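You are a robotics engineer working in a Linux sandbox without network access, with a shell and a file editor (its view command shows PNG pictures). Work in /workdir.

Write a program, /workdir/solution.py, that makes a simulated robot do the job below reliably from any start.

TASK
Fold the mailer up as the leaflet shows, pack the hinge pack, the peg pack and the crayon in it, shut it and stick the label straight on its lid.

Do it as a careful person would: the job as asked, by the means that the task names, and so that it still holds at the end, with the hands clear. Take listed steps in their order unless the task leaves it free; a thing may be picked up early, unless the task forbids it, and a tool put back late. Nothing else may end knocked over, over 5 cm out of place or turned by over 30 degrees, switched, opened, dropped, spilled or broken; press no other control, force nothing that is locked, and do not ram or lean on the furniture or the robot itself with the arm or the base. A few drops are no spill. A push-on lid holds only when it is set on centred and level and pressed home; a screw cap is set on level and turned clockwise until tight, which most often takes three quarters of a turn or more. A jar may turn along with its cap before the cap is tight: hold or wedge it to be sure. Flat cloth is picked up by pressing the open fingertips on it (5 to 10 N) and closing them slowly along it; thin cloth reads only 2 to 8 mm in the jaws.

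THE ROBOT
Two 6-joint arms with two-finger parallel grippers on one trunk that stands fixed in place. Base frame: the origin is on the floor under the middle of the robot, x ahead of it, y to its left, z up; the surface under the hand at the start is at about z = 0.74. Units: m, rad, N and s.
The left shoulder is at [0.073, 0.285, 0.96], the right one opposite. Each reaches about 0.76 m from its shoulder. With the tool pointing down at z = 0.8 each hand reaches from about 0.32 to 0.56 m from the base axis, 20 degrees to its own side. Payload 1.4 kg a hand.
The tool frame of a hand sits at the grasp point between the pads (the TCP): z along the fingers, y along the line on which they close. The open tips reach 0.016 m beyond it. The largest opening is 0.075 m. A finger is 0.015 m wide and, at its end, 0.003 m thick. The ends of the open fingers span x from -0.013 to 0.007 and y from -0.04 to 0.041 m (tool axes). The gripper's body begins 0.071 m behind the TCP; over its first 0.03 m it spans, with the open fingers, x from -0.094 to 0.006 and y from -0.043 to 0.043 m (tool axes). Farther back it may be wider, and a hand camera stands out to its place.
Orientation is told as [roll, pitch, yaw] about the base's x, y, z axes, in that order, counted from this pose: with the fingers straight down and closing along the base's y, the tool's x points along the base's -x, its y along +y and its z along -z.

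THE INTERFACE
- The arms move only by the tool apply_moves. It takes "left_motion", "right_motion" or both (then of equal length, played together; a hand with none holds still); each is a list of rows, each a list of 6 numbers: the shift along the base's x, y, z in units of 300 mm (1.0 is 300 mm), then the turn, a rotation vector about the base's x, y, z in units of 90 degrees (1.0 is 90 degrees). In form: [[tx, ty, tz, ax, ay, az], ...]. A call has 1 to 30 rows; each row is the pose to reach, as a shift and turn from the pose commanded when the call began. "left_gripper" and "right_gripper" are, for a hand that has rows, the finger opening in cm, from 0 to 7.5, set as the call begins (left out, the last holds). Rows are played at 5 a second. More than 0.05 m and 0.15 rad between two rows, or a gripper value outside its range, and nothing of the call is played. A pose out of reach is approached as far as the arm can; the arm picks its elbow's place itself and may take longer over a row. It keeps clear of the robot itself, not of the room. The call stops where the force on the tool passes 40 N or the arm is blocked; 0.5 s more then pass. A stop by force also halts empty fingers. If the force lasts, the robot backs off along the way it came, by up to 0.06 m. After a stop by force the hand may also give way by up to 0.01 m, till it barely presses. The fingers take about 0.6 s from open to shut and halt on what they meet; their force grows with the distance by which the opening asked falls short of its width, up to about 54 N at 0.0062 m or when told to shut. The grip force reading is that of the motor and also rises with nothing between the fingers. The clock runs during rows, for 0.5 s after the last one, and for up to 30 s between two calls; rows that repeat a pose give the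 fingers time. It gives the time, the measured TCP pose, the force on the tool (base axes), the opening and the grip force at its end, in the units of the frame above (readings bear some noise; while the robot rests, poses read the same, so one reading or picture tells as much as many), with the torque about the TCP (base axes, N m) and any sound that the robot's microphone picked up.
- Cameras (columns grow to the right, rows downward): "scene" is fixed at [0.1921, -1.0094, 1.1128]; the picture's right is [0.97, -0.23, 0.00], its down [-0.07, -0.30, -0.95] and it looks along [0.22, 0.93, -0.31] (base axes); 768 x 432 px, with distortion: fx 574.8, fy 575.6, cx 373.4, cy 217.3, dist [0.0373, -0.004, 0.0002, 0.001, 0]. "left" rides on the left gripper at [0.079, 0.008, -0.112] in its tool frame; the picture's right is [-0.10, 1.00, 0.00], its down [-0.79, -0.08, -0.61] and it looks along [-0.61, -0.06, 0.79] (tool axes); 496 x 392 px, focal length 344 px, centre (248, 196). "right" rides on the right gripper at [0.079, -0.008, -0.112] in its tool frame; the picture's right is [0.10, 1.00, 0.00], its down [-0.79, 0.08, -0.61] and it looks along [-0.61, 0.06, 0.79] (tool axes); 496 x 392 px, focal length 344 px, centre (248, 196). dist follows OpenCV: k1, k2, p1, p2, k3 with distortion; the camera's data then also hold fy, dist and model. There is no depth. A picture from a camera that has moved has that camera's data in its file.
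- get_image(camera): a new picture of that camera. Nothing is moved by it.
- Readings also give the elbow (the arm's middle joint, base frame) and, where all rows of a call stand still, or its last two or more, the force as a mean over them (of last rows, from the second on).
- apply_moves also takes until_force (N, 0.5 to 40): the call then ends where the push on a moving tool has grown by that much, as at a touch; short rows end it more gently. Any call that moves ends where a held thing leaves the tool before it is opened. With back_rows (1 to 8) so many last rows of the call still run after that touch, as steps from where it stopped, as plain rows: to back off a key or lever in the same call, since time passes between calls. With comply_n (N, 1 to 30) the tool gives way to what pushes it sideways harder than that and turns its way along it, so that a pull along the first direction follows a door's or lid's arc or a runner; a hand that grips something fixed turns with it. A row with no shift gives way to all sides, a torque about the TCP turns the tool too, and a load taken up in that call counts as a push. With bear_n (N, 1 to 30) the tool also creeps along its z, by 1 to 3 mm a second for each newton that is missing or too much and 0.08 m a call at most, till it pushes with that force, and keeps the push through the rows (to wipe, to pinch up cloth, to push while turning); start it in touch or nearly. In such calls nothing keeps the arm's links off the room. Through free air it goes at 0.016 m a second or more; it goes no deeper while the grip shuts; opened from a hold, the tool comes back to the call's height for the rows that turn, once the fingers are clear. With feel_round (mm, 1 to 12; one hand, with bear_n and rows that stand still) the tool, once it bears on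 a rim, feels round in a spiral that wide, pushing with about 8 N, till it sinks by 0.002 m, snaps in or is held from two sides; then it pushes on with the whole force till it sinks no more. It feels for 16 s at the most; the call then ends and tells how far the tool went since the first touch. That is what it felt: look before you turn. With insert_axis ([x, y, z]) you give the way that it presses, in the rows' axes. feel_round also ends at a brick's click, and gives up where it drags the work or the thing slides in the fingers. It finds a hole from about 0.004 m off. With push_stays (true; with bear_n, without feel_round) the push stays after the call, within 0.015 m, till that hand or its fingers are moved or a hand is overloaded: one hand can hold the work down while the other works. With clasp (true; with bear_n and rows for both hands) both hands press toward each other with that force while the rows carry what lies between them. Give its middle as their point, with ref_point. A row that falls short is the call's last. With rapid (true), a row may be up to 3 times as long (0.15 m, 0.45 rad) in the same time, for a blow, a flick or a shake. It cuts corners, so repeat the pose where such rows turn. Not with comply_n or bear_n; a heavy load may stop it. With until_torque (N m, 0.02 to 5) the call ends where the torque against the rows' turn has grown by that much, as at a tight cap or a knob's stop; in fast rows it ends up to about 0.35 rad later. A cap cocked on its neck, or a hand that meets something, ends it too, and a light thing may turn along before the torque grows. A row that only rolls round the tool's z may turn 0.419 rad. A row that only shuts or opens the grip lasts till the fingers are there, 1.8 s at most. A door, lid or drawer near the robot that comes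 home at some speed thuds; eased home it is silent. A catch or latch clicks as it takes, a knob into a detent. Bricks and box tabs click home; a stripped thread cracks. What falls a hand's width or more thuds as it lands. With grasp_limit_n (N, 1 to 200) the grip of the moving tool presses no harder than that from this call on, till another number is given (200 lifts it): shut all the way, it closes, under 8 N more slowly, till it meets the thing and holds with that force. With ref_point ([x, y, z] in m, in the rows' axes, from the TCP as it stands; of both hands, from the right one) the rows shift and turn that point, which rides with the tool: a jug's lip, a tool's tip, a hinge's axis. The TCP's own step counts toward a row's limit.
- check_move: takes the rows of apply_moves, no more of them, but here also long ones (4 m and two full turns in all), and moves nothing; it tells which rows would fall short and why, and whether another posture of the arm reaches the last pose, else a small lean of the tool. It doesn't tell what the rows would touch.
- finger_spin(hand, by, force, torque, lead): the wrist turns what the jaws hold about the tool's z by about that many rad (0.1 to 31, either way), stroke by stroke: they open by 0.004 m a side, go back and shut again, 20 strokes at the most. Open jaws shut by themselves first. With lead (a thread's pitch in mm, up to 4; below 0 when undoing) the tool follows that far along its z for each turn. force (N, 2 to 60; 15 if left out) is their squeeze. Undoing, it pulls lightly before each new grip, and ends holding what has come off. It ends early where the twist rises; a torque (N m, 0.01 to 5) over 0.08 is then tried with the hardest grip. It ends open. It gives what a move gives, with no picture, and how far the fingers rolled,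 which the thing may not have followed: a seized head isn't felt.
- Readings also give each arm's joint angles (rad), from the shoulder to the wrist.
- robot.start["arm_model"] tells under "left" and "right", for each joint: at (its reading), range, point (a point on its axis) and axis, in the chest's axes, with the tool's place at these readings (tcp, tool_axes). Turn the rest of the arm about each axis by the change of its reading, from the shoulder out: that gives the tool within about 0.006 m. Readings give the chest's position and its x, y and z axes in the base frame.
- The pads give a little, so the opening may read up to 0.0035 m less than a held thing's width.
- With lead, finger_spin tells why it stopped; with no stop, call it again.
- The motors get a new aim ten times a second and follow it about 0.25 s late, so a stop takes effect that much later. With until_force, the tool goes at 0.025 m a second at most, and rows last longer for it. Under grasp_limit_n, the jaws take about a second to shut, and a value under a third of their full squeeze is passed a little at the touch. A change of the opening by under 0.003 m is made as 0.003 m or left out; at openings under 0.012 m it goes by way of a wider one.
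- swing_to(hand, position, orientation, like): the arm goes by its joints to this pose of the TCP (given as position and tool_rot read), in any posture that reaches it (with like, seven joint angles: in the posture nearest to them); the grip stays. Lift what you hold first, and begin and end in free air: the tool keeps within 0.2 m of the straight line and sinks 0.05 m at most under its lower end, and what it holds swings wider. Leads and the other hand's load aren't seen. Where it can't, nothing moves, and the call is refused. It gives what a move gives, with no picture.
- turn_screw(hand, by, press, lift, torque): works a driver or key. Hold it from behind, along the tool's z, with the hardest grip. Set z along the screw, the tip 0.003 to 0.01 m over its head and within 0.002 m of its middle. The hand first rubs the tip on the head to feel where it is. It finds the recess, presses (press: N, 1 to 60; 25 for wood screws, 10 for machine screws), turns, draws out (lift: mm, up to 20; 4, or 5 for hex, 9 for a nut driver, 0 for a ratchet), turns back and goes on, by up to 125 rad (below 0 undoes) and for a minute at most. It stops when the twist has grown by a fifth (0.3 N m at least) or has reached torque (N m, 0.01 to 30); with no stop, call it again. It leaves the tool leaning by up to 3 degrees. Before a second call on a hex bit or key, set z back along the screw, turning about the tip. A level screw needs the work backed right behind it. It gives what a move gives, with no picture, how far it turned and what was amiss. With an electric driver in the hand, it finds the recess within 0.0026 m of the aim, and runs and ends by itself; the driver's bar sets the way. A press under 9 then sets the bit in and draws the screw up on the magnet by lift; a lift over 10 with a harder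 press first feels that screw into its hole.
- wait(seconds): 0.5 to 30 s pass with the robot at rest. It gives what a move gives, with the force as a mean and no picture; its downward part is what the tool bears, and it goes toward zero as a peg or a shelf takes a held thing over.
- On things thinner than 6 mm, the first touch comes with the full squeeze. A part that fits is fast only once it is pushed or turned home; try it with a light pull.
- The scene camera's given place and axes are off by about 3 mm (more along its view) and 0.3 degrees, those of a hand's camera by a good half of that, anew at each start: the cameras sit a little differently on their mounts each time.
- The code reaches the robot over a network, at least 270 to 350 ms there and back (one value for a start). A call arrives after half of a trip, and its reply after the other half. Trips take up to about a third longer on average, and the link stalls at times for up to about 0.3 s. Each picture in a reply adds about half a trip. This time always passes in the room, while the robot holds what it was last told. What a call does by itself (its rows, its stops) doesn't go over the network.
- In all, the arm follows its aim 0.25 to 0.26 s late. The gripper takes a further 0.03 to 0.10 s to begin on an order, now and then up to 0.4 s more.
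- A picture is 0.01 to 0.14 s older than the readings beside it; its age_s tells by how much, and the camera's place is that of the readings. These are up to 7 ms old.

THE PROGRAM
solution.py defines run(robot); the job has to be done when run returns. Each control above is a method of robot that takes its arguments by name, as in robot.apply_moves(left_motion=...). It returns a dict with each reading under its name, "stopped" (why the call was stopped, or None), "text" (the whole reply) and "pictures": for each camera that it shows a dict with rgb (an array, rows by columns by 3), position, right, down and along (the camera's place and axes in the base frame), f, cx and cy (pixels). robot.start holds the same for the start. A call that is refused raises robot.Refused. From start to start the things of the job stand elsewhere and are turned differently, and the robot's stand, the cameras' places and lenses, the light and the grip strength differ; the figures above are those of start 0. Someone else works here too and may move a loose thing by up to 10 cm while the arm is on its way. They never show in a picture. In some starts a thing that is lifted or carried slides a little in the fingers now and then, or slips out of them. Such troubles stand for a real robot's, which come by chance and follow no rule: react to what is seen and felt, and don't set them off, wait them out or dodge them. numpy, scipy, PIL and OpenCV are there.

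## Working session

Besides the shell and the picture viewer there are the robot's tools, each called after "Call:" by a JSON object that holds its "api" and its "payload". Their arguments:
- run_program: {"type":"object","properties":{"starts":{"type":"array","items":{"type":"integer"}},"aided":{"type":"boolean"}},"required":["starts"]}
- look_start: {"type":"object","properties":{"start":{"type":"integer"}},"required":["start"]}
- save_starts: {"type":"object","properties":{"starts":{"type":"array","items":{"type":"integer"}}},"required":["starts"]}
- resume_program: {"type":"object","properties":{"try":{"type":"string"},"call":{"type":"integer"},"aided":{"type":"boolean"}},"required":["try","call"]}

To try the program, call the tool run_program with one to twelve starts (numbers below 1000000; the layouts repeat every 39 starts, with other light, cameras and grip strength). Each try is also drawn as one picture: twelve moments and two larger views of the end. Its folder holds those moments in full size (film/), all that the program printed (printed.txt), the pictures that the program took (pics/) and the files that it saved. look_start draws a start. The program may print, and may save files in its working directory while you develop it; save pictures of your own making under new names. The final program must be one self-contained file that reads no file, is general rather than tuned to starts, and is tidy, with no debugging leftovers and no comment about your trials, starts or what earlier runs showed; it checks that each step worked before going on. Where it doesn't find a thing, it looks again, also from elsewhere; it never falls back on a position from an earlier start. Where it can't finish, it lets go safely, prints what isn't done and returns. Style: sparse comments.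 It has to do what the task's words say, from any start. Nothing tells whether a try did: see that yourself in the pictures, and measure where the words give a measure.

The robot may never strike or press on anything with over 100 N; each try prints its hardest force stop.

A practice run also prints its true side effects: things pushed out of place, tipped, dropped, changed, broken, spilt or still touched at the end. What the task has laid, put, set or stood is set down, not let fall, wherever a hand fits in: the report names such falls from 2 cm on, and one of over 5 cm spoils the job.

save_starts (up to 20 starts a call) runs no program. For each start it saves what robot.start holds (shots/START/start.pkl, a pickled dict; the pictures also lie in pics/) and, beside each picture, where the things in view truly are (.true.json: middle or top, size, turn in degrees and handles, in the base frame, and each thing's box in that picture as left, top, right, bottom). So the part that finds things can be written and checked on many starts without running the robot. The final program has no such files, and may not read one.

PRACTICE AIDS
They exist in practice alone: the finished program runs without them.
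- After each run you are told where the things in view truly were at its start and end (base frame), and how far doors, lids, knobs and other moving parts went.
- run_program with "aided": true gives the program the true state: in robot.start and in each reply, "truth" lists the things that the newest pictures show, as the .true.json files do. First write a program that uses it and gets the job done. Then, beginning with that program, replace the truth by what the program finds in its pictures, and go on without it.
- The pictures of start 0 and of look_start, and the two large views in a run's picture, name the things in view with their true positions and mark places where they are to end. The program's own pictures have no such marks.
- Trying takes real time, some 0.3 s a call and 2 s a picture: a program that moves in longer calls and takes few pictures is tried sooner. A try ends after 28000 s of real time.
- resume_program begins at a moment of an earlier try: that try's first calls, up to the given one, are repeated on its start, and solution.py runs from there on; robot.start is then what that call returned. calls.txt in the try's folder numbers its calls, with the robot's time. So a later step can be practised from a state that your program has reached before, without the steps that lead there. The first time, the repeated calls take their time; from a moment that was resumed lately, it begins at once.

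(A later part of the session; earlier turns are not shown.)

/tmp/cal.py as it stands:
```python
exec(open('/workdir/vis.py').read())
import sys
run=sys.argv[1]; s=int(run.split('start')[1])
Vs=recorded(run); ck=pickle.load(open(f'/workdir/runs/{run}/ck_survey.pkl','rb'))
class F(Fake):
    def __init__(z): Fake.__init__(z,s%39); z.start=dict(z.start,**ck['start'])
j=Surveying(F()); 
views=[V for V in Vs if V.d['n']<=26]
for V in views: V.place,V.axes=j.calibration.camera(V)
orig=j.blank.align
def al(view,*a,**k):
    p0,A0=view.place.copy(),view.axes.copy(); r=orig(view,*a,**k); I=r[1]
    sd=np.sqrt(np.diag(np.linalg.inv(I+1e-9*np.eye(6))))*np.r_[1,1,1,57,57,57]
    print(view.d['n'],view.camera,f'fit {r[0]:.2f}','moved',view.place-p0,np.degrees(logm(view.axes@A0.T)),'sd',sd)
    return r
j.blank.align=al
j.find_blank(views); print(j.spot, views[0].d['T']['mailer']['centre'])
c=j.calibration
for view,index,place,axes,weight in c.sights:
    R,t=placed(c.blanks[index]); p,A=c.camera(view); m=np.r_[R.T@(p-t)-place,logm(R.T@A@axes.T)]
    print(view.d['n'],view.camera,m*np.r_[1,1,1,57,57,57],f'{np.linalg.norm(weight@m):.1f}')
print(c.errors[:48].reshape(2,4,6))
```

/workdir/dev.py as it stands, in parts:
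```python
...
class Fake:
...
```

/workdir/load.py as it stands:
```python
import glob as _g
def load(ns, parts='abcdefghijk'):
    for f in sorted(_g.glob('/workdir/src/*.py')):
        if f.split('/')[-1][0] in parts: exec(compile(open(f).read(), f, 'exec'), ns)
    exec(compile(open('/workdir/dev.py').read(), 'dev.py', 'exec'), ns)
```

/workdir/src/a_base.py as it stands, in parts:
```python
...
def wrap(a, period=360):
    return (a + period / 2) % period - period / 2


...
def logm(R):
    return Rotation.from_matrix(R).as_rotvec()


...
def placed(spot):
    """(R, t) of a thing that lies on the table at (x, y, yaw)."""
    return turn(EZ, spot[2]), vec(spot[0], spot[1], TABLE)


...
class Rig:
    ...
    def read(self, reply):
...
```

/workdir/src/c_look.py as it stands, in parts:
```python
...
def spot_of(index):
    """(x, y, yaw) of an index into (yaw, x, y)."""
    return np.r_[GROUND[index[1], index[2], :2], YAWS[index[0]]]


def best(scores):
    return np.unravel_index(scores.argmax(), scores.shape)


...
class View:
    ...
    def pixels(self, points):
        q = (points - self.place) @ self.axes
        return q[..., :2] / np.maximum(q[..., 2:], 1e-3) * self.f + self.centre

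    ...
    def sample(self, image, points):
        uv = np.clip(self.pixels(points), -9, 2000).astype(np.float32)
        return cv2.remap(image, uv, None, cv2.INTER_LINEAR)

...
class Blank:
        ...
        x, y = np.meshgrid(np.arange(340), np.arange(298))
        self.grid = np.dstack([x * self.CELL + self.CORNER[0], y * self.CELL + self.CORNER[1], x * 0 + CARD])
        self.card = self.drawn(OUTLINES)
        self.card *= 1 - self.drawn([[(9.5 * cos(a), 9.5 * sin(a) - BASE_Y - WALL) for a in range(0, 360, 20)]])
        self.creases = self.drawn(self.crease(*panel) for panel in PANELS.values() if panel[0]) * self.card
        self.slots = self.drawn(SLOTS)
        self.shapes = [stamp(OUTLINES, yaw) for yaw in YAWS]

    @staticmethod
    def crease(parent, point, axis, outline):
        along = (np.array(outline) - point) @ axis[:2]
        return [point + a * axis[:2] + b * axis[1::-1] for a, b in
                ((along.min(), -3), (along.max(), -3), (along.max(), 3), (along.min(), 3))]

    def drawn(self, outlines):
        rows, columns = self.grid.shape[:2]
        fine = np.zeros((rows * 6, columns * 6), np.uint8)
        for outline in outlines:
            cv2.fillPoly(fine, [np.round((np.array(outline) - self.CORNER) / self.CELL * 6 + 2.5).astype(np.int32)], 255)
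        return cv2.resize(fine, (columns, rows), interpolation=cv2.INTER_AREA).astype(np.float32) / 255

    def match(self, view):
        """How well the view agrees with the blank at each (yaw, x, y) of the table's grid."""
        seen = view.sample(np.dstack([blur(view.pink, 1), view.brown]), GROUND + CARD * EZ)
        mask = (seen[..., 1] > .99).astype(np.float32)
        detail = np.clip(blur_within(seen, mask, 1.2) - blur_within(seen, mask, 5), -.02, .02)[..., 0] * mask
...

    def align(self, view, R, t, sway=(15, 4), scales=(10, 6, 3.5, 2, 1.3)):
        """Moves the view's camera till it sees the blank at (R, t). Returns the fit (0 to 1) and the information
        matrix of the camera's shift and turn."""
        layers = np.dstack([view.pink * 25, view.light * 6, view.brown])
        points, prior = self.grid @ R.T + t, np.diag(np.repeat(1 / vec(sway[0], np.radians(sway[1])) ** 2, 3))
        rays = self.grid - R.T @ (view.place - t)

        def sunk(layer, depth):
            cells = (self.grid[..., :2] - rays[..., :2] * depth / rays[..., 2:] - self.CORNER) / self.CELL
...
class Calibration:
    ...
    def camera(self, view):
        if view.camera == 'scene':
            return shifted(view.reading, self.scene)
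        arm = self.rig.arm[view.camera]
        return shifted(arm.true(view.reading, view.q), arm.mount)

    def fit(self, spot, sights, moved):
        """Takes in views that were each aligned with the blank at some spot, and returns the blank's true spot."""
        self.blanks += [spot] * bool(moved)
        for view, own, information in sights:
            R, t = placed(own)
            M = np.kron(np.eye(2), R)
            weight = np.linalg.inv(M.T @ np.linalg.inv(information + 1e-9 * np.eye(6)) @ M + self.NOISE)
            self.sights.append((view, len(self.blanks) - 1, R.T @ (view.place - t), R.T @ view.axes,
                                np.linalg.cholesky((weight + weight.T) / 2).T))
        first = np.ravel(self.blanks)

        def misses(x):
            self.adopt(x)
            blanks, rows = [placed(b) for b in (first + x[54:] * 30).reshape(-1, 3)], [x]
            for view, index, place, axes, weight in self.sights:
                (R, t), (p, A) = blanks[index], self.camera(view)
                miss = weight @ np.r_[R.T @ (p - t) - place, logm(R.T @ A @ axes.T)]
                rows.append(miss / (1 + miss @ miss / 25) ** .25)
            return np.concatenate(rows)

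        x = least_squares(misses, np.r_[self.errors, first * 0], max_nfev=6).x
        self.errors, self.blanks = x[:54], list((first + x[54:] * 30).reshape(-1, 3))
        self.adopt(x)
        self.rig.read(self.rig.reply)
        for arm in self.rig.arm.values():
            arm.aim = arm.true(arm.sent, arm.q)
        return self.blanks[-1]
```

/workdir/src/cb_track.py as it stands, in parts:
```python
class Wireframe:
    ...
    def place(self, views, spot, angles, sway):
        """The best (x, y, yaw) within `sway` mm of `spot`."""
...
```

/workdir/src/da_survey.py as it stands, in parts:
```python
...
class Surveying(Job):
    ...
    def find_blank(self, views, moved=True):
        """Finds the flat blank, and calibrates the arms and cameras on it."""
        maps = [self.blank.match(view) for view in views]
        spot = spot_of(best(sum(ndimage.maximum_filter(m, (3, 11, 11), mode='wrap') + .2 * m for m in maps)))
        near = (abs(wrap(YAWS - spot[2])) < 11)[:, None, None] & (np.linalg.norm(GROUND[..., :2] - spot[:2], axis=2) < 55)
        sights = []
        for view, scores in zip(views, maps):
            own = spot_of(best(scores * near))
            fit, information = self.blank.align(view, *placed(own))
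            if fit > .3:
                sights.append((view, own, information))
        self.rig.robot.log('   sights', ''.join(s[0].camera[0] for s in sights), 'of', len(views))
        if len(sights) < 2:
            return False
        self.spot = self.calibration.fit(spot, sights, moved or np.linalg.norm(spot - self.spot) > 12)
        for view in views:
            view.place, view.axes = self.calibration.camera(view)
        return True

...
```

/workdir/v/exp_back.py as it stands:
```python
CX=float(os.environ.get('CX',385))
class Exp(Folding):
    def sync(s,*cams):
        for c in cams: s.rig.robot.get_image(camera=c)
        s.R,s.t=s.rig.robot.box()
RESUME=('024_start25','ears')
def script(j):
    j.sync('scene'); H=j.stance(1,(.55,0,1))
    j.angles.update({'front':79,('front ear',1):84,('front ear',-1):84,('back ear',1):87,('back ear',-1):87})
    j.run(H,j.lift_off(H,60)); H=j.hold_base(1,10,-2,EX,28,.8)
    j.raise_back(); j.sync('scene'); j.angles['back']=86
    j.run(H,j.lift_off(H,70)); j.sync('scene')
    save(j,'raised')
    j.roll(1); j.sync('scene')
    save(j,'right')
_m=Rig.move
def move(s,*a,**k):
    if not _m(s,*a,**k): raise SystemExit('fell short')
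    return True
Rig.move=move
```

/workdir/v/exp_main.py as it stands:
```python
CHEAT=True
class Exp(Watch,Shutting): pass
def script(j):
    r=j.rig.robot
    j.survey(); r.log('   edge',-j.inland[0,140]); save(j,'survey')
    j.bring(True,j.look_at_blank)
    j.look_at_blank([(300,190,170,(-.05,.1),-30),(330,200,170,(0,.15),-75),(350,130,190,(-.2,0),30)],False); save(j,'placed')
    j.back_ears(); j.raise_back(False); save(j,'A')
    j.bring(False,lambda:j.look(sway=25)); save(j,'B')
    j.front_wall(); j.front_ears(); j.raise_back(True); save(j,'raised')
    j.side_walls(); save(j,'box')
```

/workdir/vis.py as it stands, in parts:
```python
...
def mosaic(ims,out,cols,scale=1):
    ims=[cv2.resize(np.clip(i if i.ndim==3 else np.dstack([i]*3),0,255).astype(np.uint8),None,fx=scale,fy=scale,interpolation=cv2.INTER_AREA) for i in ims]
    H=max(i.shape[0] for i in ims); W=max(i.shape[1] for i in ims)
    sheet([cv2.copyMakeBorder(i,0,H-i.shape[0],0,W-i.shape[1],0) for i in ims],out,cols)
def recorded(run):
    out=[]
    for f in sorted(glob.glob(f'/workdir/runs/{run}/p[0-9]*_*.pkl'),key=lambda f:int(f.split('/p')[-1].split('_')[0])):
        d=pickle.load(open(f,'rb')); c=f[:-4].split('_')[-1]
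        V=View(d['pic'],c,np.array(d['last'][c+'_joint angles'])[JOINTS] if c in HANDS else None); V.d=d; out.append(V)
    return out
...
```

```bash
cd /workdir && cat > /tmp/cal2.py <<'EOF'
exec(open('/tmp/cal.py').read().split('orig=')[0])
spot=vec(458,-137,-71.3); ims=[]
for V in views:
    if V.camera!='left' or V.d['n']<9: continue
    M=j.blank.match(V); p0,A0=V.place.copy(),V.axes.copy()
    for win,dy in((55,11),(110,16)):
        near=(abs(wrap(YAWS - spot[2])) < dy)[:, None, None] & (np.linalg.norm(GROUND[..., :2] - spot[:2], axis=2) < win)
        own=spot_of(best(M*near)); V.place,V.axes=p0.copy(),A0.copy()
        fit,I=j.blank.align(V,*placed(own))
        R,t=placed(own); R1,t1=placed(spot); P=R1@R.T@(V.place-t)+t1; A=R1@R.T@V.axes
        print(V.d['n'],win,own,f'{(M*near).max():.3f} fit {fit:.2f}','cam err',A0.T@(P-p0),np.degrees(logm(A0.T@A)))
    V.place,V.axes=p0,A0
    im=V.rgb[...,::-1].copy(); R,t=placed(spot)
    for o in OUTLINES: cv2.polylines(im,[V.pixels(np.c_[np.array(o),np.full(len(o),3)]@R.T+t).clip(-999,1999).astype(np.int32)],True,(255,255,0))
    im[V.brown<.5]//=2
    ims.append(im)
mosaic(ims,'v/m.png',3,.7)
EOF
python /tmp/cal2.py 056_start4
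```

```text
9 55 [ 405. -135.  -70.] 0.102 fit 0.85 cam err [-15.  -14.    4.3] [-5.7  2.7 -1.5]
9 110 [ 405. -135.  -70.] 0.102 fit 0.85 cam err [-15.  -14.    4.3] [-5.7  2.7 -1.5]
12 55 [ 410. -115.  -65.] 0.069 fit 0.67 cam err [ 7.4 42.2  1. ] [-1.  -0.9  0.3]
12 110 [ 540. -140.  -70.] 0.072 fit 0.14 cam err [ 14.7 -41.2 -55. ] [ 0.6 -2.4 -1.4]
15 55 [ 420. -130.  -70.] 0.136 fit 0.43 cam err [-1.2 22.2  0.9] [-0.2  2.9  0.8]
15 110 [ 420. -130.  -70.] 0.136 fit 0.43 cam err [-1.2 22.2  0.9] [-0.2  2.9  0.8]
18 55 [ 430. -115.  -65.] 0.114 fit 0.38 cam err [30.3 39.1 12.3] [ 0.7 -0.1  0.3]
18 110 [ 430. -115.  -65.] 0.114 fit 0.38 cam err [30.3 39.1 12.3] [ 0.7 -0.1  0.3]
21 55 [ 410. -115.  -75.] 0.083 fit 0.46 cam err [-19.2  36.4   1. ] [2.5 6.  1. ]
21 110 [380. -90. -65.] 0.092 fit 0.08 cam err [137.    3.4  28.3] [-2.8 -6.2  2.6]
24 55 [ 435. -115.  -70.] 0.096 fit 0.25 cam err [-22.8  25.4   8.3] [-0.9  1.9 -0.1]
24 110 [ 460. -105.  -60.] 0.110 fit 0.09 cam err [33.7 30.3 79.9] [ -0.8 -10.1   9.5]
```

View /workdir/v/m.png

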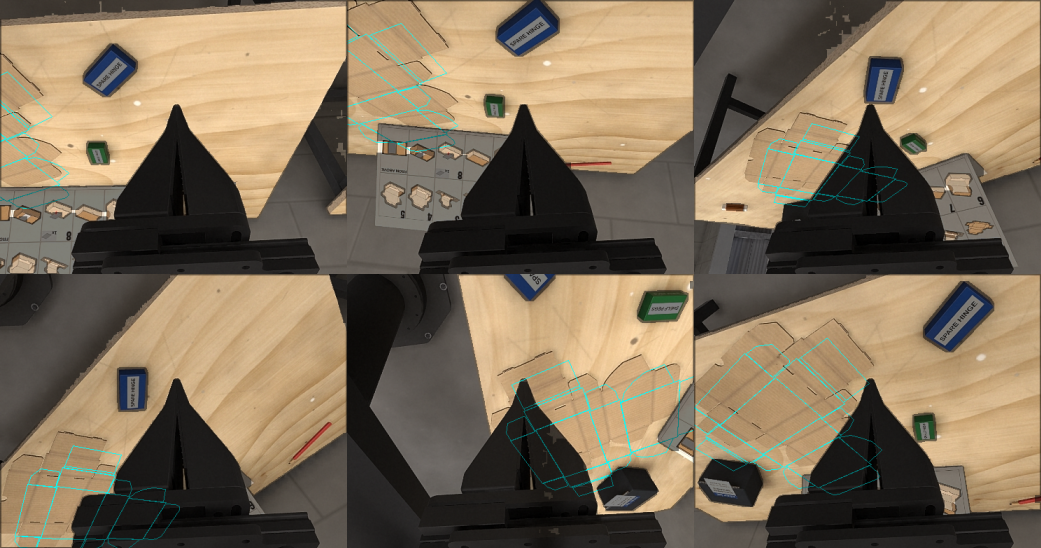

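```bash
cd /workdir && cat > /tmp/cal3.py <<'EOF'
exec(open('/tmp/cal.py').read().split('orig=')[0])
spot=vec(458,-137,-71.3); ims=[]
corners=np.array([(x,y,0.) for o in OUTLINES for x,y in o])
for V in views:
    if V.camera=='scene' or V.d['n']<9: continue
    M=j.blank.match(V); p0,A0=V.place.copy(),V.axes.copy()
    near=(abs(wrap(YAWS - spot[2])) < 11)[:, None, None] & (np.linalg.norm(GROUND[..., :2] - spot[:2], axis=2) < 75)
    own=spot_of(best(M*near))
    for share in (0,.6,1):
        V.place,V.axes=p0.copy(),A0.copy()
        mid=own+share*(spot-own)
        a,b=[corners@R.T+t for R,t in map(placed,(own,mid))]
        w=V.sample(V.brown,a[None])[0]+1e-3
        Q=Rotation.align_vectors(*[(P-V.place)/np.linalg.norm(P-V.place,axis=1)[:,None] for P in (b,a)],w)[0].as_matrix()
        V.axes=Q@V.axes; t0=time.time()
        fit,I=j.blank.align(V,*placed(mid))
        R,t=placed(mid); R1,t1=placed(spot); P=R1@R.T@(V.place-t)+t1; A=R1@R.T@V.axes
        print(V.d['n'],V.camera[0],share,own,f'fit {fit:.2f}','cam err',A0.T@(P-p0),np.degrees(logm(A0.T@A)),f'{time.time()-t0:.1f}s')
EOF
python /tmp/cal3.py 056_start4 | grep ' l '
```

```text
9 l 0 [ 405. -135.  -70.] fit 0.85 cam err [-15.  -14.    4.3] [-5.7  2.7 -1.5] 0.6s
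9 l 0.6 [ 405. -135.  -70.] fit 0.85 cam err [-15.4 -14.4   3.8] [-5.7  2.8 -1.5] 0.5s
9 l 1 [ 405. -135.  -70.] fit 0.85 cam err [-15.5 -14.8   3.9] [-5.8  2.8 -1.5] 0.6s
12 l 0 [ 410. -115.  -65.] fit 0.67 cam err [ 7.4 42.2  1. ] [-1.  -0.9  0.3] 0.7s
12 l 0.6 [ 410. -115.  -65.] fit 0.86 cam err [-11.5  -5.2  -2.6] [-5.4  1.3 -2.2] 0.6s
12 l 1 [ 410. -115.  -65.] fit 0.86 cam err [-11.9  -5.6  -2.3] [-5.4  1.3 -2.2] 0.6s
15 l 0 [ 420. -130.  -70.] fit 0.43 cam err [-1.2 22.2  0.9] [-0.2  2.9  0.8] 0.7s
15 l 0.6 [ 420. -130.  -70.] fit 0.62 cam err [-14.4   5.2  -9.1] [-2.4  4.5  1.5] 0.7s
15 l 1 [ 420. -130.  -70.] fit 0.83 cam err [-11.8  -2.7  -4.6] [-3.3  4.1  1.5] 0.7s
18 l 0 [ 430. -115.  -65.] fit 0.38 cam err [30.3 39.1 12.3] [ 0.7 -0.1  0.3] 0.6s
18 l 0.6 [ 430. -115.  -65.] fit 0.44 cam err [ -6.7  22.1 -11.8] [-1.2  4.5  0.5] 0.9s
18 l 1 [ 430. -115.  -65.] fit 0.83 cam err [-16.7  -5.2  -3.3] [-3.9  5.1 -0.7] 0.7s
21 l 0 [ 410. -115.  -75.] fit 0.46 cam err [-19.2  36.4   1. ] [2.5 6.  1. ] 0.8s
21 l 0.6 [ 410. -115.  -75.] fit 0.69 cam err [-17.1   6.2   1.2] [-1.4  5.9  1.3] 0.6s
21 l 1 [ 410. -115.  -75.] fit 0.69 cam err [-16.9   6.    0.8] [-1.4  5.9  1.3] 0.7s
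24 l 0 [ 435. -115.  -70.] fit 0.25 cam err [-22.8  25.4   8.3] [-0.9  1.9 -0.1] 0.7s
24 l 0.6 [ 435. -115.  -70.] fit 0.77 cam err [-15.7  -8.3  -1.7] [-5.4  1.3 -1.4] 0.8s
24 l 1 [ 435. -115.  -70.] fit 0.77 cam err [-15.7  -8.4  -1.9] [-5.4  1.3 -1.4] 1.0s
```

```bash
cd /workdir && python - <<'EOF'
import re
p='src/c_look.py'; s=open(p).read()
s=s.replace('''    def align(self, view, R, t, sway''','''    @staticmethod
    def aim(view, seen, spot):
        """Turns the view's camera, so that a blank which it sees at one spot comes to lie at the other."""
        corners = np.array([(x, y, 0.) for outline in OUTLINES for x, y in outline])
        rays = [corners @ R.T + t - view.place for R, t in map(placed, (spot, seen))]
        weights = view.sample(view.brown, rays[1][None] + view.place)[0] + 1e-3
        rays = [ray / np.linalg.norm(ray, axis=1, keepdims=True) for ray in rays]
        view.axes = Rotation.align_vectors(*rays, weights)[0].as_matrix() @ view.axes

    def align(self, view, R, t, sway''')
s=s.replace('''        """Takes in views that were each aligned with the blank at some spot, and returns the blank's true spot."""
        self.blanks += [spot] * bool(moved)
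        for view, own, information in sights:
            R, t = placed(own)
            M = np.kron(np.eye(2), R)
''','''        """Takes in views that were aligned with the blank at a rough spot, and returns the blank's true spot."""
        self.blanks += [spot] * bool(moved)
        R, t = placed(spot)
        M = np.kron(np.eye(2), R)
        for view, information in sights:
''')
s=s.replace('max_nfev=6','max_nfev=9')
open(p,'w').write(s)
p='src/da_survey.py'; s=open(p).read()
s=s.replace('axis=2) < 55)','axis=2) < 75)')
s=s.replace('''            own = spot_of(best(scores * near))
            fit, information = self.blank.align(view, *placed(own))
            if fit > .3:
                sights.append((view, own, information))
''','''            self.blank.aim(view, spot_of(best(scores * near)), spot)
            fit, information = self.blank.align(view, *placed(spot))
            if fit > .45:
                sights.append((view, information))
''')
open(p,'w').write(s)
EOF
cat > /tmp/cal4.py <<'EOF'
exec(open('/workdir/vis.py').read())
for run in sys.argv[1:]:
    s=int(run.split('start')[1])
    ck=pickle.load(open(f'/workdir/runs/{run}/ck_survey.pkl','rb')); Vs=recorded(run)
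    class F(Fake):
        def __init__(z): Fake.__init__(z,s%39); z.start=dict(z.start,**ck['start'])
        def log(z,*a): pass
    j=Surveying(F()); 
    views=[V for V in Vs if V.d['n']<=26]
    for V in views: V.place,V.axes=j.calibration.camera(V)
    orig=j.blank.align; fits={}
    def al(view,*a,**k):
        r=orig(view,*a,**k); fits[view.d['n']]=r[0]; return r
    j.blank.align=al
    j.find_blank(views); m=views[0].d['T']['mailer']
    c=j.calibration; res={}
    for view,index,place,axes,weight in c.sights:
        R,t=placed(c.blanks[index]); p,A=c.camera(view); res[view.d['n']]=np.linalg.norm(weight@np.r_[R.T@(p-t)-place,logm(R.T@A@axes.T)])
    print(run,j.spot-(m['centre'][0]*1e3,m['centre'][1]*1e3,m['yaw']),' '.join(f"{V.camera[0]}{fits[V.d['n']]*100:.0f}"+(f"/{res[V.d['n']]:.0f}" if V.d['n'] in res else '') for V in views if fits[V.d['n']]>0),flush=True)
EOF
ls -d runs/05[2-6]*/ck_survey.pkl | cut -d/ -f2 | sort -t t -k3 -u | tr '\n' ' '
L=$(ls -d runs/05[3-6]*/ck_survey.pkl | cut -d/ -f2 | sort -t t -k3 -u); echo $L | xargs -n 8 -P 2 env OMP_NUM_THREADS=1 python /tmp/cal4.py
```

```text
053_start12 056_start18 053_start22 053_start25 056_start26 056_start31 053_start33 056_start4 053_start6 056_start8 053_start12 [-11.    0.7   0.7] s79/1 l68/4 r75/7 l82/6 r77/4 l86/4 r80/2 l86/2 r77/2 l88/3 r80/2 l91/5 r85/6 l78/4 r74/3 l81/3 r75/6 s80/0
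053_start6 [3.8 5.5 0.3] s88/0 r83/2 l81/8 r82/2 l88/4 r85/3 l88/1 r83/2 l77/3 r82/2 l84/10 r82/5 l58/1 r79/3 l77/2 r77/3 s88/1
056_start8 [-0.4  1.  -0.4] s50/4 r78/4 r82/7 l88/14 r85/7 l87/5 r84/4 l81/3 r80/1 l85/8 r77/3 l66/1 r70/3 l80/2 r83/3 s55/2
056_start18 [-16.    3.6  -0.5] s86/0 r71/3 l12 r67/2 l79/5 r77/5 l82/3 r75/2 l79/2 r64/1 l84/4 r68/3 l66/3 r62/4 l77/1 r75/3 s86/0
053_start22 [-9.5  0.1  0.3] s83/0 l75/2 l72/3 l70/3 r90/4 l72/1 r90/3 l75/1 r91/4 l74/2 r90/6 l55/2 r84/1 l66/2 r85/2 s84/0
053_start25 [ 9.2 -0.5  0.1] s85/0 r69/1 l78/3 r71/3 l87/3 r77/2 l39 r34 l83/2 r68/1 l86/3 r79/4 l82/3 r70/4 l77/4 r70/5 s85/1
056_start26 [ 7.5 -0.8  0.2] s84/0 r81/1 r83/0 l80/5 r84/2 l78/5 r85/2 l63/5 r83/2 l74/4 r84/4 l75/3 r82/6 l71/2 r83/2 s84/0
056_start31 [ 0.6 -2.6 -0.9] s72/1 l79/3 l78/2 l81/1 r84/5 l84/2 r82/6 l85/2 r78/2 l79/2 r82/3 l77/4 r81/2 l79/3 r81/3 s72/1
053_start33 [16.   3.9  0.4] s71/1 r51/9 l82/4 r67/4 l85/5 r75/4 l85/4 r72/3 l76/3 r67/2 l78/3 r74/2 l43 r61/2 l76/3 r73/3 s70/1
056_start4 [ 4.7 -5.2 -1.1] s83/1 r68/5 l13 r74/2 l85/8 r75/2 l86/1 r78/2 l83/3 r76/2 l83/2 r78/5 l69/3 r76/3 l7 r76/2 s83/1
```

```bash
cd /workdir; grep -n -i "front" v/exp_full.py v/exp_main.py v/exp_back.py | head -30; cat /tmp/d2.py
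```

```text
v/exp_full.py:9:    j.flip(1,vec(50,-BASE_Y,0),-EY,WALL,EX,14,50,152,330,-.4,15); j.sync('scene'); j.angles['front']=88
v/exp_full.py:10:    j.front_ear(1); j.angles['front ear',1]=88
v/exp_full.py:14:    j.front_ear(-1); j.angles['front ear',-1]=88
v/exp_main.py:10:    j.front_wall(); j.front_ears(); j.raise_back(True); save(j,'raised')
v/exp_back.py:9:    j.angles.update({'front':79,('front ear',1):84,('front ear',-1):84,('back ear',1):87,('back ear',-1):87})
exec(open('/workdir/vis.py').read())
import io,contextlib,re
class D(Labelling):
    dry=1
    def look(s,*sides,sway=0,guesses=({},)):
        sides=sides or tuple(HAND); s.angles.update(guesses[0]); s.rig.robot.angles=s.angles
        s.go('look',{HAND[x]:0 for x in sides},**{HAND[x]:s.lookout(x) for x in sides}); s.note_box()
    def measure(s,n,*a): return s.angles[n]
    def view(s,c): pass
    def sight(s,*a): return True
    def sight_label(s): return True
    def seat(s,*a): super().seat(*a); s.rig.clicks+=2
    def go(s,tag='',grip=None,**k):
        if grip and tag in('pinch','close'): grip={h:w or (5 if tag=='close' else 2.5) for h,w in grip.items()}
        if tag=='grip': grip={h:s.w for h in grip}
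        return super().go(tag,grip,**k)
    def run(s,S,path,tag='',grip=None,**k): return s.go(tag,None if grip is None else {S.hand:grip},**{S.hand:path},**k)
Arm.loaded=lambda s,p,R,f,pt:(p,R)
c=vec(*map(float,sys.argv[1:4])); F=Fake(25,c); j=D(F); j.spot=c; F.check=False
S,T=shot(25)
for n in SIZES: j.blocks[n]=(vec(*np.array(T[n]['centre'][:2])*1e3,T[n]['yaw']),SIZES[n])
L=T['label']; j.blocks['label']=(vec(*np.array(L['centre'][:2])*1e3,L['yaw']+90),LABEL+FEEDER*EZ)
o=io.StringIO()
try:
  with contextlib.redirect_stdout(o):
    j.look(); F.check=True; F.angles=j.angles
    j.back_ears(); j.front_wall(); j.front_ears(); j.raise_back(True); j.side_walls(); F.R,F.c=j.R,j.t
    for n in PACKING: j.w=SIZES[n][1]; j.pack(n)
    j.shut(); j.label(); j.turn_box(20)
except Exception:
    import traceback; traceback.print_exc()
seen=set()
for l in o.getvalue().splitlines():
    w=l.split()
    if not w[0].isdigit(): continue
    bad=[x for x in w if '=' in x and '.tip' not in x and '.fin' not in x and x not in seen or re.match(r'[lr]:(-|\d$)',x)]; seen=set(w)
    if bad: print(*w[:2],*bad)
print(l)
```

```bash
cd /workdir && awk '/== B at/{f=1} f' runs/056_start25/log.txt | cut -c1-190 | head -42
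```

```text
== B at call 89, real 548s
   way (1, array([ 45. , -54.1,   0. ]), array([-0., -1., -0.]), 0.1)
90 over t246 R(47,-83,83) d(2,-0,0) F(3,-2,-0) g75  M387,-20,-93 beR=91 beL?=89
91 land t248 R(44,-82,6) d(-1,1,4) F(0,-1,2) g75  M387,-20,-93 beR=91 beL?=89
92 level t251 R(50,-86,-0) d(-33,45,45) F(-2,-3,29) g74  M387,-20,-93 beR=91 beL?=89
   level -1.0 39.94856343750821
93 level t252 R(49,-87,-0) d(-36,46,46) F(-1,4,30) g74  M386,-20,-93 beR=91 beL?=89
   level -2.7106116741077297 -30.641987702053036
94 level t253 R(50,-86,-0) d(-34,45,46) F(-1,-1,28) g74  M386,-20,-93 beR=91 beL?=89
   level -1.4606116741077297 9.196656394091486
95 squeeze t259 R(50,-85,0) d(-34,46,46) F(-1,-1,29) g66  M385,-21,-93 beR=91 beL?=89
96 roll t263 R(46,-76,20) d(-7,-5,77) F(-2,2,28) g57  M386,-21,-93 beR=91 F=13 beL?=89
97 off t266 R(44,-93,46) d(-1,-0,-2) F(-1,2,-1) g75  M386,-21,-93 beR=91 F=13 beL?=89
98 look t270 L(-194,-70,169) d(1,0,-1) F(0,-0,0) g0 R(195,-69,168) d(-0,1,-2) F(-0,0,-1) g0  M386,-21,-93 beR=91 F?=13 beL=89
99 img left M386,-21,-93 beR=91 F?=13 beL=89
100 img right M386,-21,-93 beR=91 F?=13 beL=89
101 img scene M386,-21,-93 beR=91 F?=13 beL=89
   LOOK err [ 1.   0.7 -0.3] moved [ 0.   0.6 -0.3] score 1.46 
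   choice 0 10
102 over t276 L(-44,-1,83) d(-0,1,3) F(-0,-1,1) g0  M386,-21,-93 beR=91 F=13 beL=89
103 hold t280 L(-50,-9,-3) d(60,76,73) F(-4,-2,29) g0  M386,-21,-93 beR=91 F=13 beL=89
   choice 0.5 10
104 over t283 R(55,-96,60) d(-0,1,2) F(0,-0,2) g50  M386,-21,-93 beR?=91 F=13 beL=89
105 land t285 R(55,-96,13) d(0,1,5) F(4,-2,9) g50  M386,-21,-93 beR?=91 F=13 beL=89
106 fold t292 L(-49,-9,-3) d(62,99,73) F(-3,4,28) g0 R(58,-14,25) d(-14,-23,11) F(0,-7,14) g51  M389,-22,-91 beR=91 F=123 beL=89
107  t294 L(-49,-9,-3) d(61,95,73) F(-4,1,28) g0 R(59,-18,18) d(-15,-25,11) F(-0,-7,12) g51  M389,-22,-91 beR=91 F=120 beL=89
   reached [ 4.1 10.8 15.4] 125.0692909334599
108 more t295 L(-42,-1,7) d(70,111,83) F(0,-0,1) g0 R(63,-33,9) d(-17,-38,7) F(0,-1,-0) g50 STOP3l force on the tool passed its limit at 40  M394,-21,-91 beR=91 F=73 beL=89
111  t304 L(-48,-10,-3) d(64,102,73) F(-5,2,31) g0 R(67,-26,7) d(-12,-30,6) F(-1,-6,11) g51  M397,-22,-90 beR=91 F=72 beL=89
   reached [12.6  3.1  4.7] 123.78862552182844
112 more t305 L(-48,-10,-3) d(65,108,73) F(-5,3,31) g0 R(68,-26,6) d(-18,-28,11) F(-2,-6,13) g51  M397,-22,-90 beR=91 F=72 beL=89
   reached [12.9  3.3  4.4] 126.23506314567274
113 more t307 L(-48,-11,-4) d(66,115,73) F(-4,3,30) g0 R(67,-26,6) d(-24,-25,17) F(-1,-7,16) g51  M397,-22,-90 beR=91 F=72 beL=89
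114  t323  M397,-22,-90 beR=91 F=72 beL=89
115 off t325 L(-48,-9,-3) d(60,70,72) F(-4,-2,30) g0 R(53,-40,81) d(-2,2,-0) F(-0,2,-1) g50  M397,-22,-90 beR?=91 F=68 beL=89
116 off t327 L(-48,-10,76) d(-1,-1,-1) F(-0,0,-1) g0  M397,-22,-90 beR?=91 F=67 beL=89
117 look t331 L(-193,-69,169) d(2,1,-1) F(0,-0,-2) g0 R(195,-70,169) d(-0,0,-1) F(-1,-2,-1) g0  M397,-22,-90 beR?=91 F=67 beL=89
118 img left M397,-22,-90 beR?=91 F=67 beL=89
119 img right M397,-22,-90 beR?=91 F=67 beL=89
120 img scene M397,-22,-90 beR?=91 F=67 beL=89
   LOOK err [-0.3 -0.5  0.1] moved [ 9.7 -2.1  3.3] score 1.28 
   MEASURE F 69 true 67 
```

```bash
cd /workdir && cat v/exp_full.py | head -12; for s in 12 18 26 31 8; do echo $s; awk '/== B at/{f=1} f' runs/056_start$s/log.txt | grep -E ' (hold|land|fold) ' | head -4 | tail -3| cut -c1-150; done; grep -l "F=8[3-9]" runs/0[23]*/log.txt | head -20
```

```text
class Exp(Folding):
    def sync(s,*cams):
        for c in cams: s.rig.robot.get_image(camera=c)
        s.R,s.t=s.rig.robot.box()
RESUME=('022_start25','thumbs')
def script(j):
    j.sync('scene'); r=j.rig.robot
    H=j.hold_base(-1)
    j.flip(1,vec(50,-BASE_Y,0),-EY,WALL,EX,14,50,152,330,-.4,15); j.sync('scene'); j.angles['front']=88
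    j.front_ear(1); j.angles['front ear',1]=88
    j.flip(1,vec(EAR_X,78,0),EX,EAR,-EY,22,40,160,90,.15); j.sync('scene'); j.angles['back ear',1]=88
    j.run(H,j.lift_off(H)); j.go('park',**j.park(-1))
12
117 hold t322 L(-46,-11,-4) d(58,69,61) F(-2,-1,26) g0  M404,27,-89 F=15 beL=88 beR=90
119 land t328 R(56,-96,10) d(1,1,2) F(1,0,-0) g50  M404,27,-89 F=15 beL=88 beR?=90
120 fold t335 L(-43,-11,-5) d(65,101,61) F(-2,4,25) g0 R(58,1,44) d(-14,-12,21) F(3,-7,13) g50  M408,26,-87 F=129 beL=88 beR=90
18
169 hold t488 L(-50,-10,-7) d(63,75,67) F(-3,0,25) g0  M403,-20,-91 beR=89 beL=84 F=14
171 land t493 R(55,-97,13) d(0,1,5) F(3,-3,12) g50  M403,-20,-91 beR?=89 beL=84 F=14
172 fold t500 L(-47,-12,-8) d(69,99,67) F(-3,3,27) g0 R(55,4,45) d(-15,-8,24) F(4,-8,15) g50  M407,-21,-89 beR=89 beL=84 F=128
26
228 hold t700 L(-53,-12,-9) d(93,77,91) F(-4,-3,30) g0  M385,-110,-89 F=13 beR=86 beL=85
230 land t705 R(56,-97,9) d(1,0,1) F(-0,0,-1) g50  M385,-110,-89 F=13 beR?=86 beL=85
231 fold t713 L(-51,-11,-9) d(89,95,88) F(-6,3,26) g0 R(56,16,45) d(-7,2,17) F(2,-5,15) g50  M391,-112,-85 F=136 feR=-2 feL=-2 beR=86 beL=85
31
176 hold t439 L(-48,-8,0) d(45,65,55) F(-1,0,28) g0  M380,72,-89 beR=88 F=14 beL=89 B=30
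178 land t444 R(53,-96,12) d(-2,2,5) F(3,-2,8) g50  M380,72,-89 beR?=88 F=14 beL=89 B=30
179 fold t447 L(-41,0,8) d(54,103,63) F(-2,0,4) g0 R(56,-87,12) d(-21,-99,-1) F(0,-1,5) g50 STOP9l force on the tool passed its limit at 40  M382,72,-
8
197 hold t510 L(-48,-9,-4) d(50,69,57) F(-2,-1,27) g0  M388,40,-91 beR=90 beL=86 F=14 B=29
199 land t515 R(55,-95,12) d(0,2,4) F(3,-2,10) g50  M388,40,-91 beR?=90 beL=86 F=14 B=29
200 fold t522 L(-48,-9,-4) d(52,97,58) F(-4,6,26) g0 R(56,-1,43) d(-19,-12,27) F(2,-8,17) g50  M390,39,-90 beR=90 beL=86 F=127 B=29
runs/033_start25/log.txt
runs/035_start25/log.txt
runs/036_start25/log.txt
runs/037_start25/log.txt
runs/038_start25/log.txt
runs/039_start25/log.txt
```

```bash
cd /workdir && grep -h -E "F=1[0-9][0-9]" runs/0[23]*/log.txt | cut -c1-200 | head -12; grep -l -E "F=1[0-9][0-9]" runs/0*/log.txt; f=$(grep -l -E "F=1[0-9][0-9]" runs/02*/log.txt | tail -1); head -14 $f | cut -c1-200
```

```text
32 fold t93 R(49,13,36) d(-12,-2,22) F(1,-3,10) g50  M388,-6,-95 feL=-18 beR=19 feR=-18 F=143 beL=20
33  t94 R(49,14,35) d(-12,-1,22) F(3,-4,10) g50  M388,-6,-95 feL=-21 beR=19 feR=-21 F=144 beL=20
33 fold t93 R(47,11,39) d(-12,-8,13) F(1,-3,6) g50  M388,-6,-95 feL=-8 beR=19 feR=-8 F=139 beL=20
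34  t94 R(47,11,39) d(-12,-8,13) F(1,-4,6) g50  M388,-6,-95 feL=-9 beR=19 feR=-9 F=139 beL=20
33 fold t93 R(49,14,38) d(-11,-3,19) F(2,-2,8) g50  M388,-6,-95 feL=-15 beR=19 feR=-15 F=142 beL=20
34  t94 R(49,14,38) d(-11,-3,19) F(1,-4,7) g50  M388,-6,-95 feL=-16 beR=19 feR=-16 F=142 beL=20
33 fold t93 R(48,14,38) d(-12,-3,19) F(2,-2,8) g50  M388,-6,-95 feL=-15 beR=19 feR=-15 F=142 beL=20
34  t94 R(48,14,38) d(-12,-3,19) F(2,-4,9) g50  M388,-6,-95 feL=-16 beR=19 feR=-16 F=142 beL=20
35  t110  M388,-6,-95 feL=-19 beR=19 feR=-19 F=143 beL=20
runs/022_start25/log.txt
runs/023_start25/log.txt
runs/024_start25/log.txt
runs/033_start25/log.txt
runs/055_start12/log.txt
runs/055_start22/log.txt
runs/055_start25/log.txt
runs/055_start33/log.txt
runs/055_start6/log.txt
runs/056_start12/log.txt
runs/056_start18/log.txt
runs/056_start25/log.txt
runs/056_start26/log.txt
runs/056_start31/log.txt
runs/056_start8/log.txt
28 img scene M388,-6,-95 beR?=19 F=14 beL?=20
29 over t80 L(-38,21,81) d(-2,-1,1) F(-1,-2,-0) g0  M388,-6,-95 beR?=19 F=14 beL=20
30 hold t83 L(-41,18,-4) d(50,53,82) F(-3,1,28) g0  M388,-6,-95 beR?=19 F=14 beL=20
31 over t84 R(50,-98,55) d(-0,-1,-1) F(-1,1,-0) g50  M388,-6,-95 beR?=19 F=14 beL=20
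32 land t86 R(49,-98,4) d(-1,-0,3) F(2,-1,4) g50  M388,-6,-95 beR?=19 F=14 beL=20
33 fold t93 R(49,14,38) d(-11,-3,19) F(2,-2,8) g50  M388,-6,-95 feL=-15 beR=19 feR=-15 F=142 beL=20
34  t94 R(49,14,38) d(-11,-3,19) F(1,-4,7) g50  M388,-6,-95 feL=-16 beR=19 feR=-16 F=142 beL=20
35 off t96 R(48,-40,80) d(-2,2,-0) F(0,1,-1) g50  M388,-6,-95 feL=-3 beR?=19 feR=-3 F=78 beL=20
36 img scene M388,-6,-95 feL=-3 beR?=19 feR=-3 F=78 beL=20
37 over t102 R(124,-65,90) d(-1,1,-0) F(-1,2,-1) g44  M388,-6,-95 feL=-3 beR?=19 feR=-3 F=78 beL=20
38 down t104 R(124,-57,30) d(-1,1,2) F(1,-1,1) g44  M388,-6,-95 feL=-3 beR?=19 feR=-3 F=78 beL=20
39 pinch t105 R(124,-51,29) d(0,-3,-1) F(-0,1,0) g23  M388,-6,-95 feL=-3 beR?=19 feR=7 F=78 beL=20
40 turn t112 R(80,-47,31) d(12,-4,1) F(4,0,1) g2  M388,-6,-95 feL=-3 beR?=19 feR=152 F=80 beL=20
41 back t114 R(94,-36,34) d(5,-7,2) F(1,-1,-0) g2  M388,-6,-95 feL=-3 beR?=19 feR=103 F=79 beL=20
```

```bash
cd /workdir && head -22 runs/033_start25/log.txt | cut -c1-200; grep -n "def hold_base" -A8 runs/033_start25/src/*.py | head -14;  grep -n "def flip" -A28 runs/033_start25/src/*.py | cut -d- -f3- | head -34
```

```text
28 img scene M388,-6,-95 beR?=19 F=14 beL?=20
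29 over t80 L(-38,20,80) d(-2,-2,0) F(-1,-2,-0) g0  M388,-6,-95 beR?=19 F=14 beL=20
30 hold t83 L(-40,20,-3) d(50,54,82) F(-3,-0,28) g0  M388,-6,-95 beR?=19 F=14 beL=20
31 over t84 R(49,-98,56) d(-1,-0,-1) F(-1,1,-2) g50  M388,-6,-95 beR?=19 F=14 beL=20
32 land t86 R(49,-98,4) d(-1,-0,3) F(1,-1,6) g50  M388,-6,-95 beR?=19 F=14 beL=20
33 fold t93 R(48,14,38) d(-12,-3,19) F(2,-2,8) g50  M388,-6,-95 feL=-15 beR=19 feR=-15 F=142 beL=20
34  t94 R(48,14,38) d(-12,-3,19) F(2,-4,9) g50  M388,-6,-95 feL=-16 beR=19 feR=-16 F=142 beL=20
35  t110  M388,-6,-95 feL=-19 beR=19 feR=-19 F=143 beL=20
36 off t112 R(48,-40,80) d(-2,2,-1) F(-1,1,-0) g50  M388,-6,-95 feL=-8 beR?=19 feR=-8 F=85 beL=20
37 img scene M388,-6,-95 feL=-8 beR?=19 feR=-8 F=85 beL=20
38 over t118 R(124,-66,89) d(-1,1,-1) F(0,1,-0) g44  M388,-6,-95 feL=-8 beR?=19 feR=-8 F=85 beL=20
39 down t120 R(123,-57,30) d(-2,1,2) F(-0,-1,1) g44  M388,-6,-95 feL=-8 beR?=19 feR=-8 F=85 beL=20
40 pinch t121 R(123,-51,29) d(0,-3,-0) F(0,-1,2) g26  M388,-6,-95 feL=-8 beR?=19 F=85 beL=20
41 turn t127 R(81,-48,32) d(13,-4,2) F(4,-1,1) g2  M388,-6,-95 feL=-8 beR?=19 feR=151 F=80 beL=20
42 back t130 R(95,-37,35) d(5,-8,3) F(1,1,2) g2  M388,-6,-95 feL=-8 beR?=19 feR=103 F=79 beL=20
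43 off t132 R(97,-37,92) d(1,0,-3) F(0,-1,-1) g24  M388,-6,-95 feL=-8 beR?=19 feR=84 F=79 beL=20
44 over t134 R(137,77,58) d(1,-1,0) F(0,-1,0) g40  M388,-6,-95 feL=-8 beR=19 feR?=84 F=79 beL=20
45 land t135 R(135,79,8) d(-1,1,5) F(2,-2,6) g40  M388,-6,-95 feL=-8 beR=19 feR?=84 F=79 beL=20
46 fold t142 R(37,77,20) d(-1,3,5) F(1,0,0) g40  M388,-6,-95 feL=-8 beR=162 feR?=84 F=79 beL=20
47 off t144 R(86,80,69) d(-1,2,-2) F(-1,2,-0) g40  M388,-6,-95 feL=-8 beR=88 feR=84 F=79 beL=20
48 img scene M388,-6,-95 feL=-8 beR=87 feR=84 F=79 beL=20
49  t146 L(-38,20,78) d(1,0,-0) F(-0,0,-1) g0  M388,-6,-95 feL=-8 beR=87 feR=84 F=79 beL=20
runs/033_start25/src/d_fold.py:122:    def hold_base(self, side, x=36, y=22, camera=-EY, force=28, lean=.55):
runs/033_start25/src/d_fold.py-123-        S = self.stance(side, (lean, 0, 1), camera)
runs/033_start25/src/d_fold.py-124-        self.run(S, S(x, y, 80), 'over', grip=0)
runs/033_start25/src/d_fold.py-125-        self.run(S, [S(x, y, 12), S(x, y, 2), S(x, y, CARD, -force * EZ)], 'hold', step=20)
runs/033_start25/src/d_fold.py-126-        return S
runs/033_start25/src/d_fold.py-127-
runs/033_start25/src/d_fold.py-128-    def lift_off(self, S, rise=80):
runs/033_start25/src/d_fold.py-129-        x, y, z = S.where()
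runs/033_start25/src/d_fold.py-130-        return [S(x, y, z + 3), S(x, y, z + rise)]
runs/033_start25/src/d_fold.py:132:    def flip(self, side, crease, out, length, camera, lean, opening, angle, moment, slant=0., dwell=0):
        """Gets a pad under the edge of a started flap and pushes the flap over to `angle`."""
        def at(a):
            return self.stance(side, unit(EZ + slant * np.cross(out, EZ)) * cos(a) + out * sin(a), camera,
                               out * opening / 2)

        def point(u, z):
            return crease + u * out + z * EZ

        S = at(lean)
        self.run(S, S(*point(length + 10, 50)), 'over', grip=opening)
        self.run(S, [S(*point(length + 10, 12)), S(*point(length + 10, -5))], 'land', step=20, rest=1)
        floor = S.where()[2]
        force = moment / length
        path = [S(*point(length + 8, floor + 2)), S(*point(length - 4, floor + 2), -out * (force + 2))]
        for a in (25, 40, 55):
            path.append(S(*point(length * cos(a) - 3, floor + length * sin(a) - 11),
                          -out * (force + 1.5) + EZ * force * cos(a) / 2))
        r = length - 10
        for a in np.linspace(75, angle, 6):
            normal = EZ * cos(a) - out * sin(a)
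            S = at(np.interp(a, (75, 130), (lean, 12)))
            path.append(S(*point(r * cos(a), floor + 1.5 + r * sin(a)) - 1.5 * normal, normal * moment / r))
        self.run(S, path, 'fold', step=9, rest=4)
        if dwell:
            self.rig.wait(dwell)
        self.run(S, [S(*point(-15, length)), S(*point(12, length + 18))], 'off', step=20)

    def front_ear(self, side):
```

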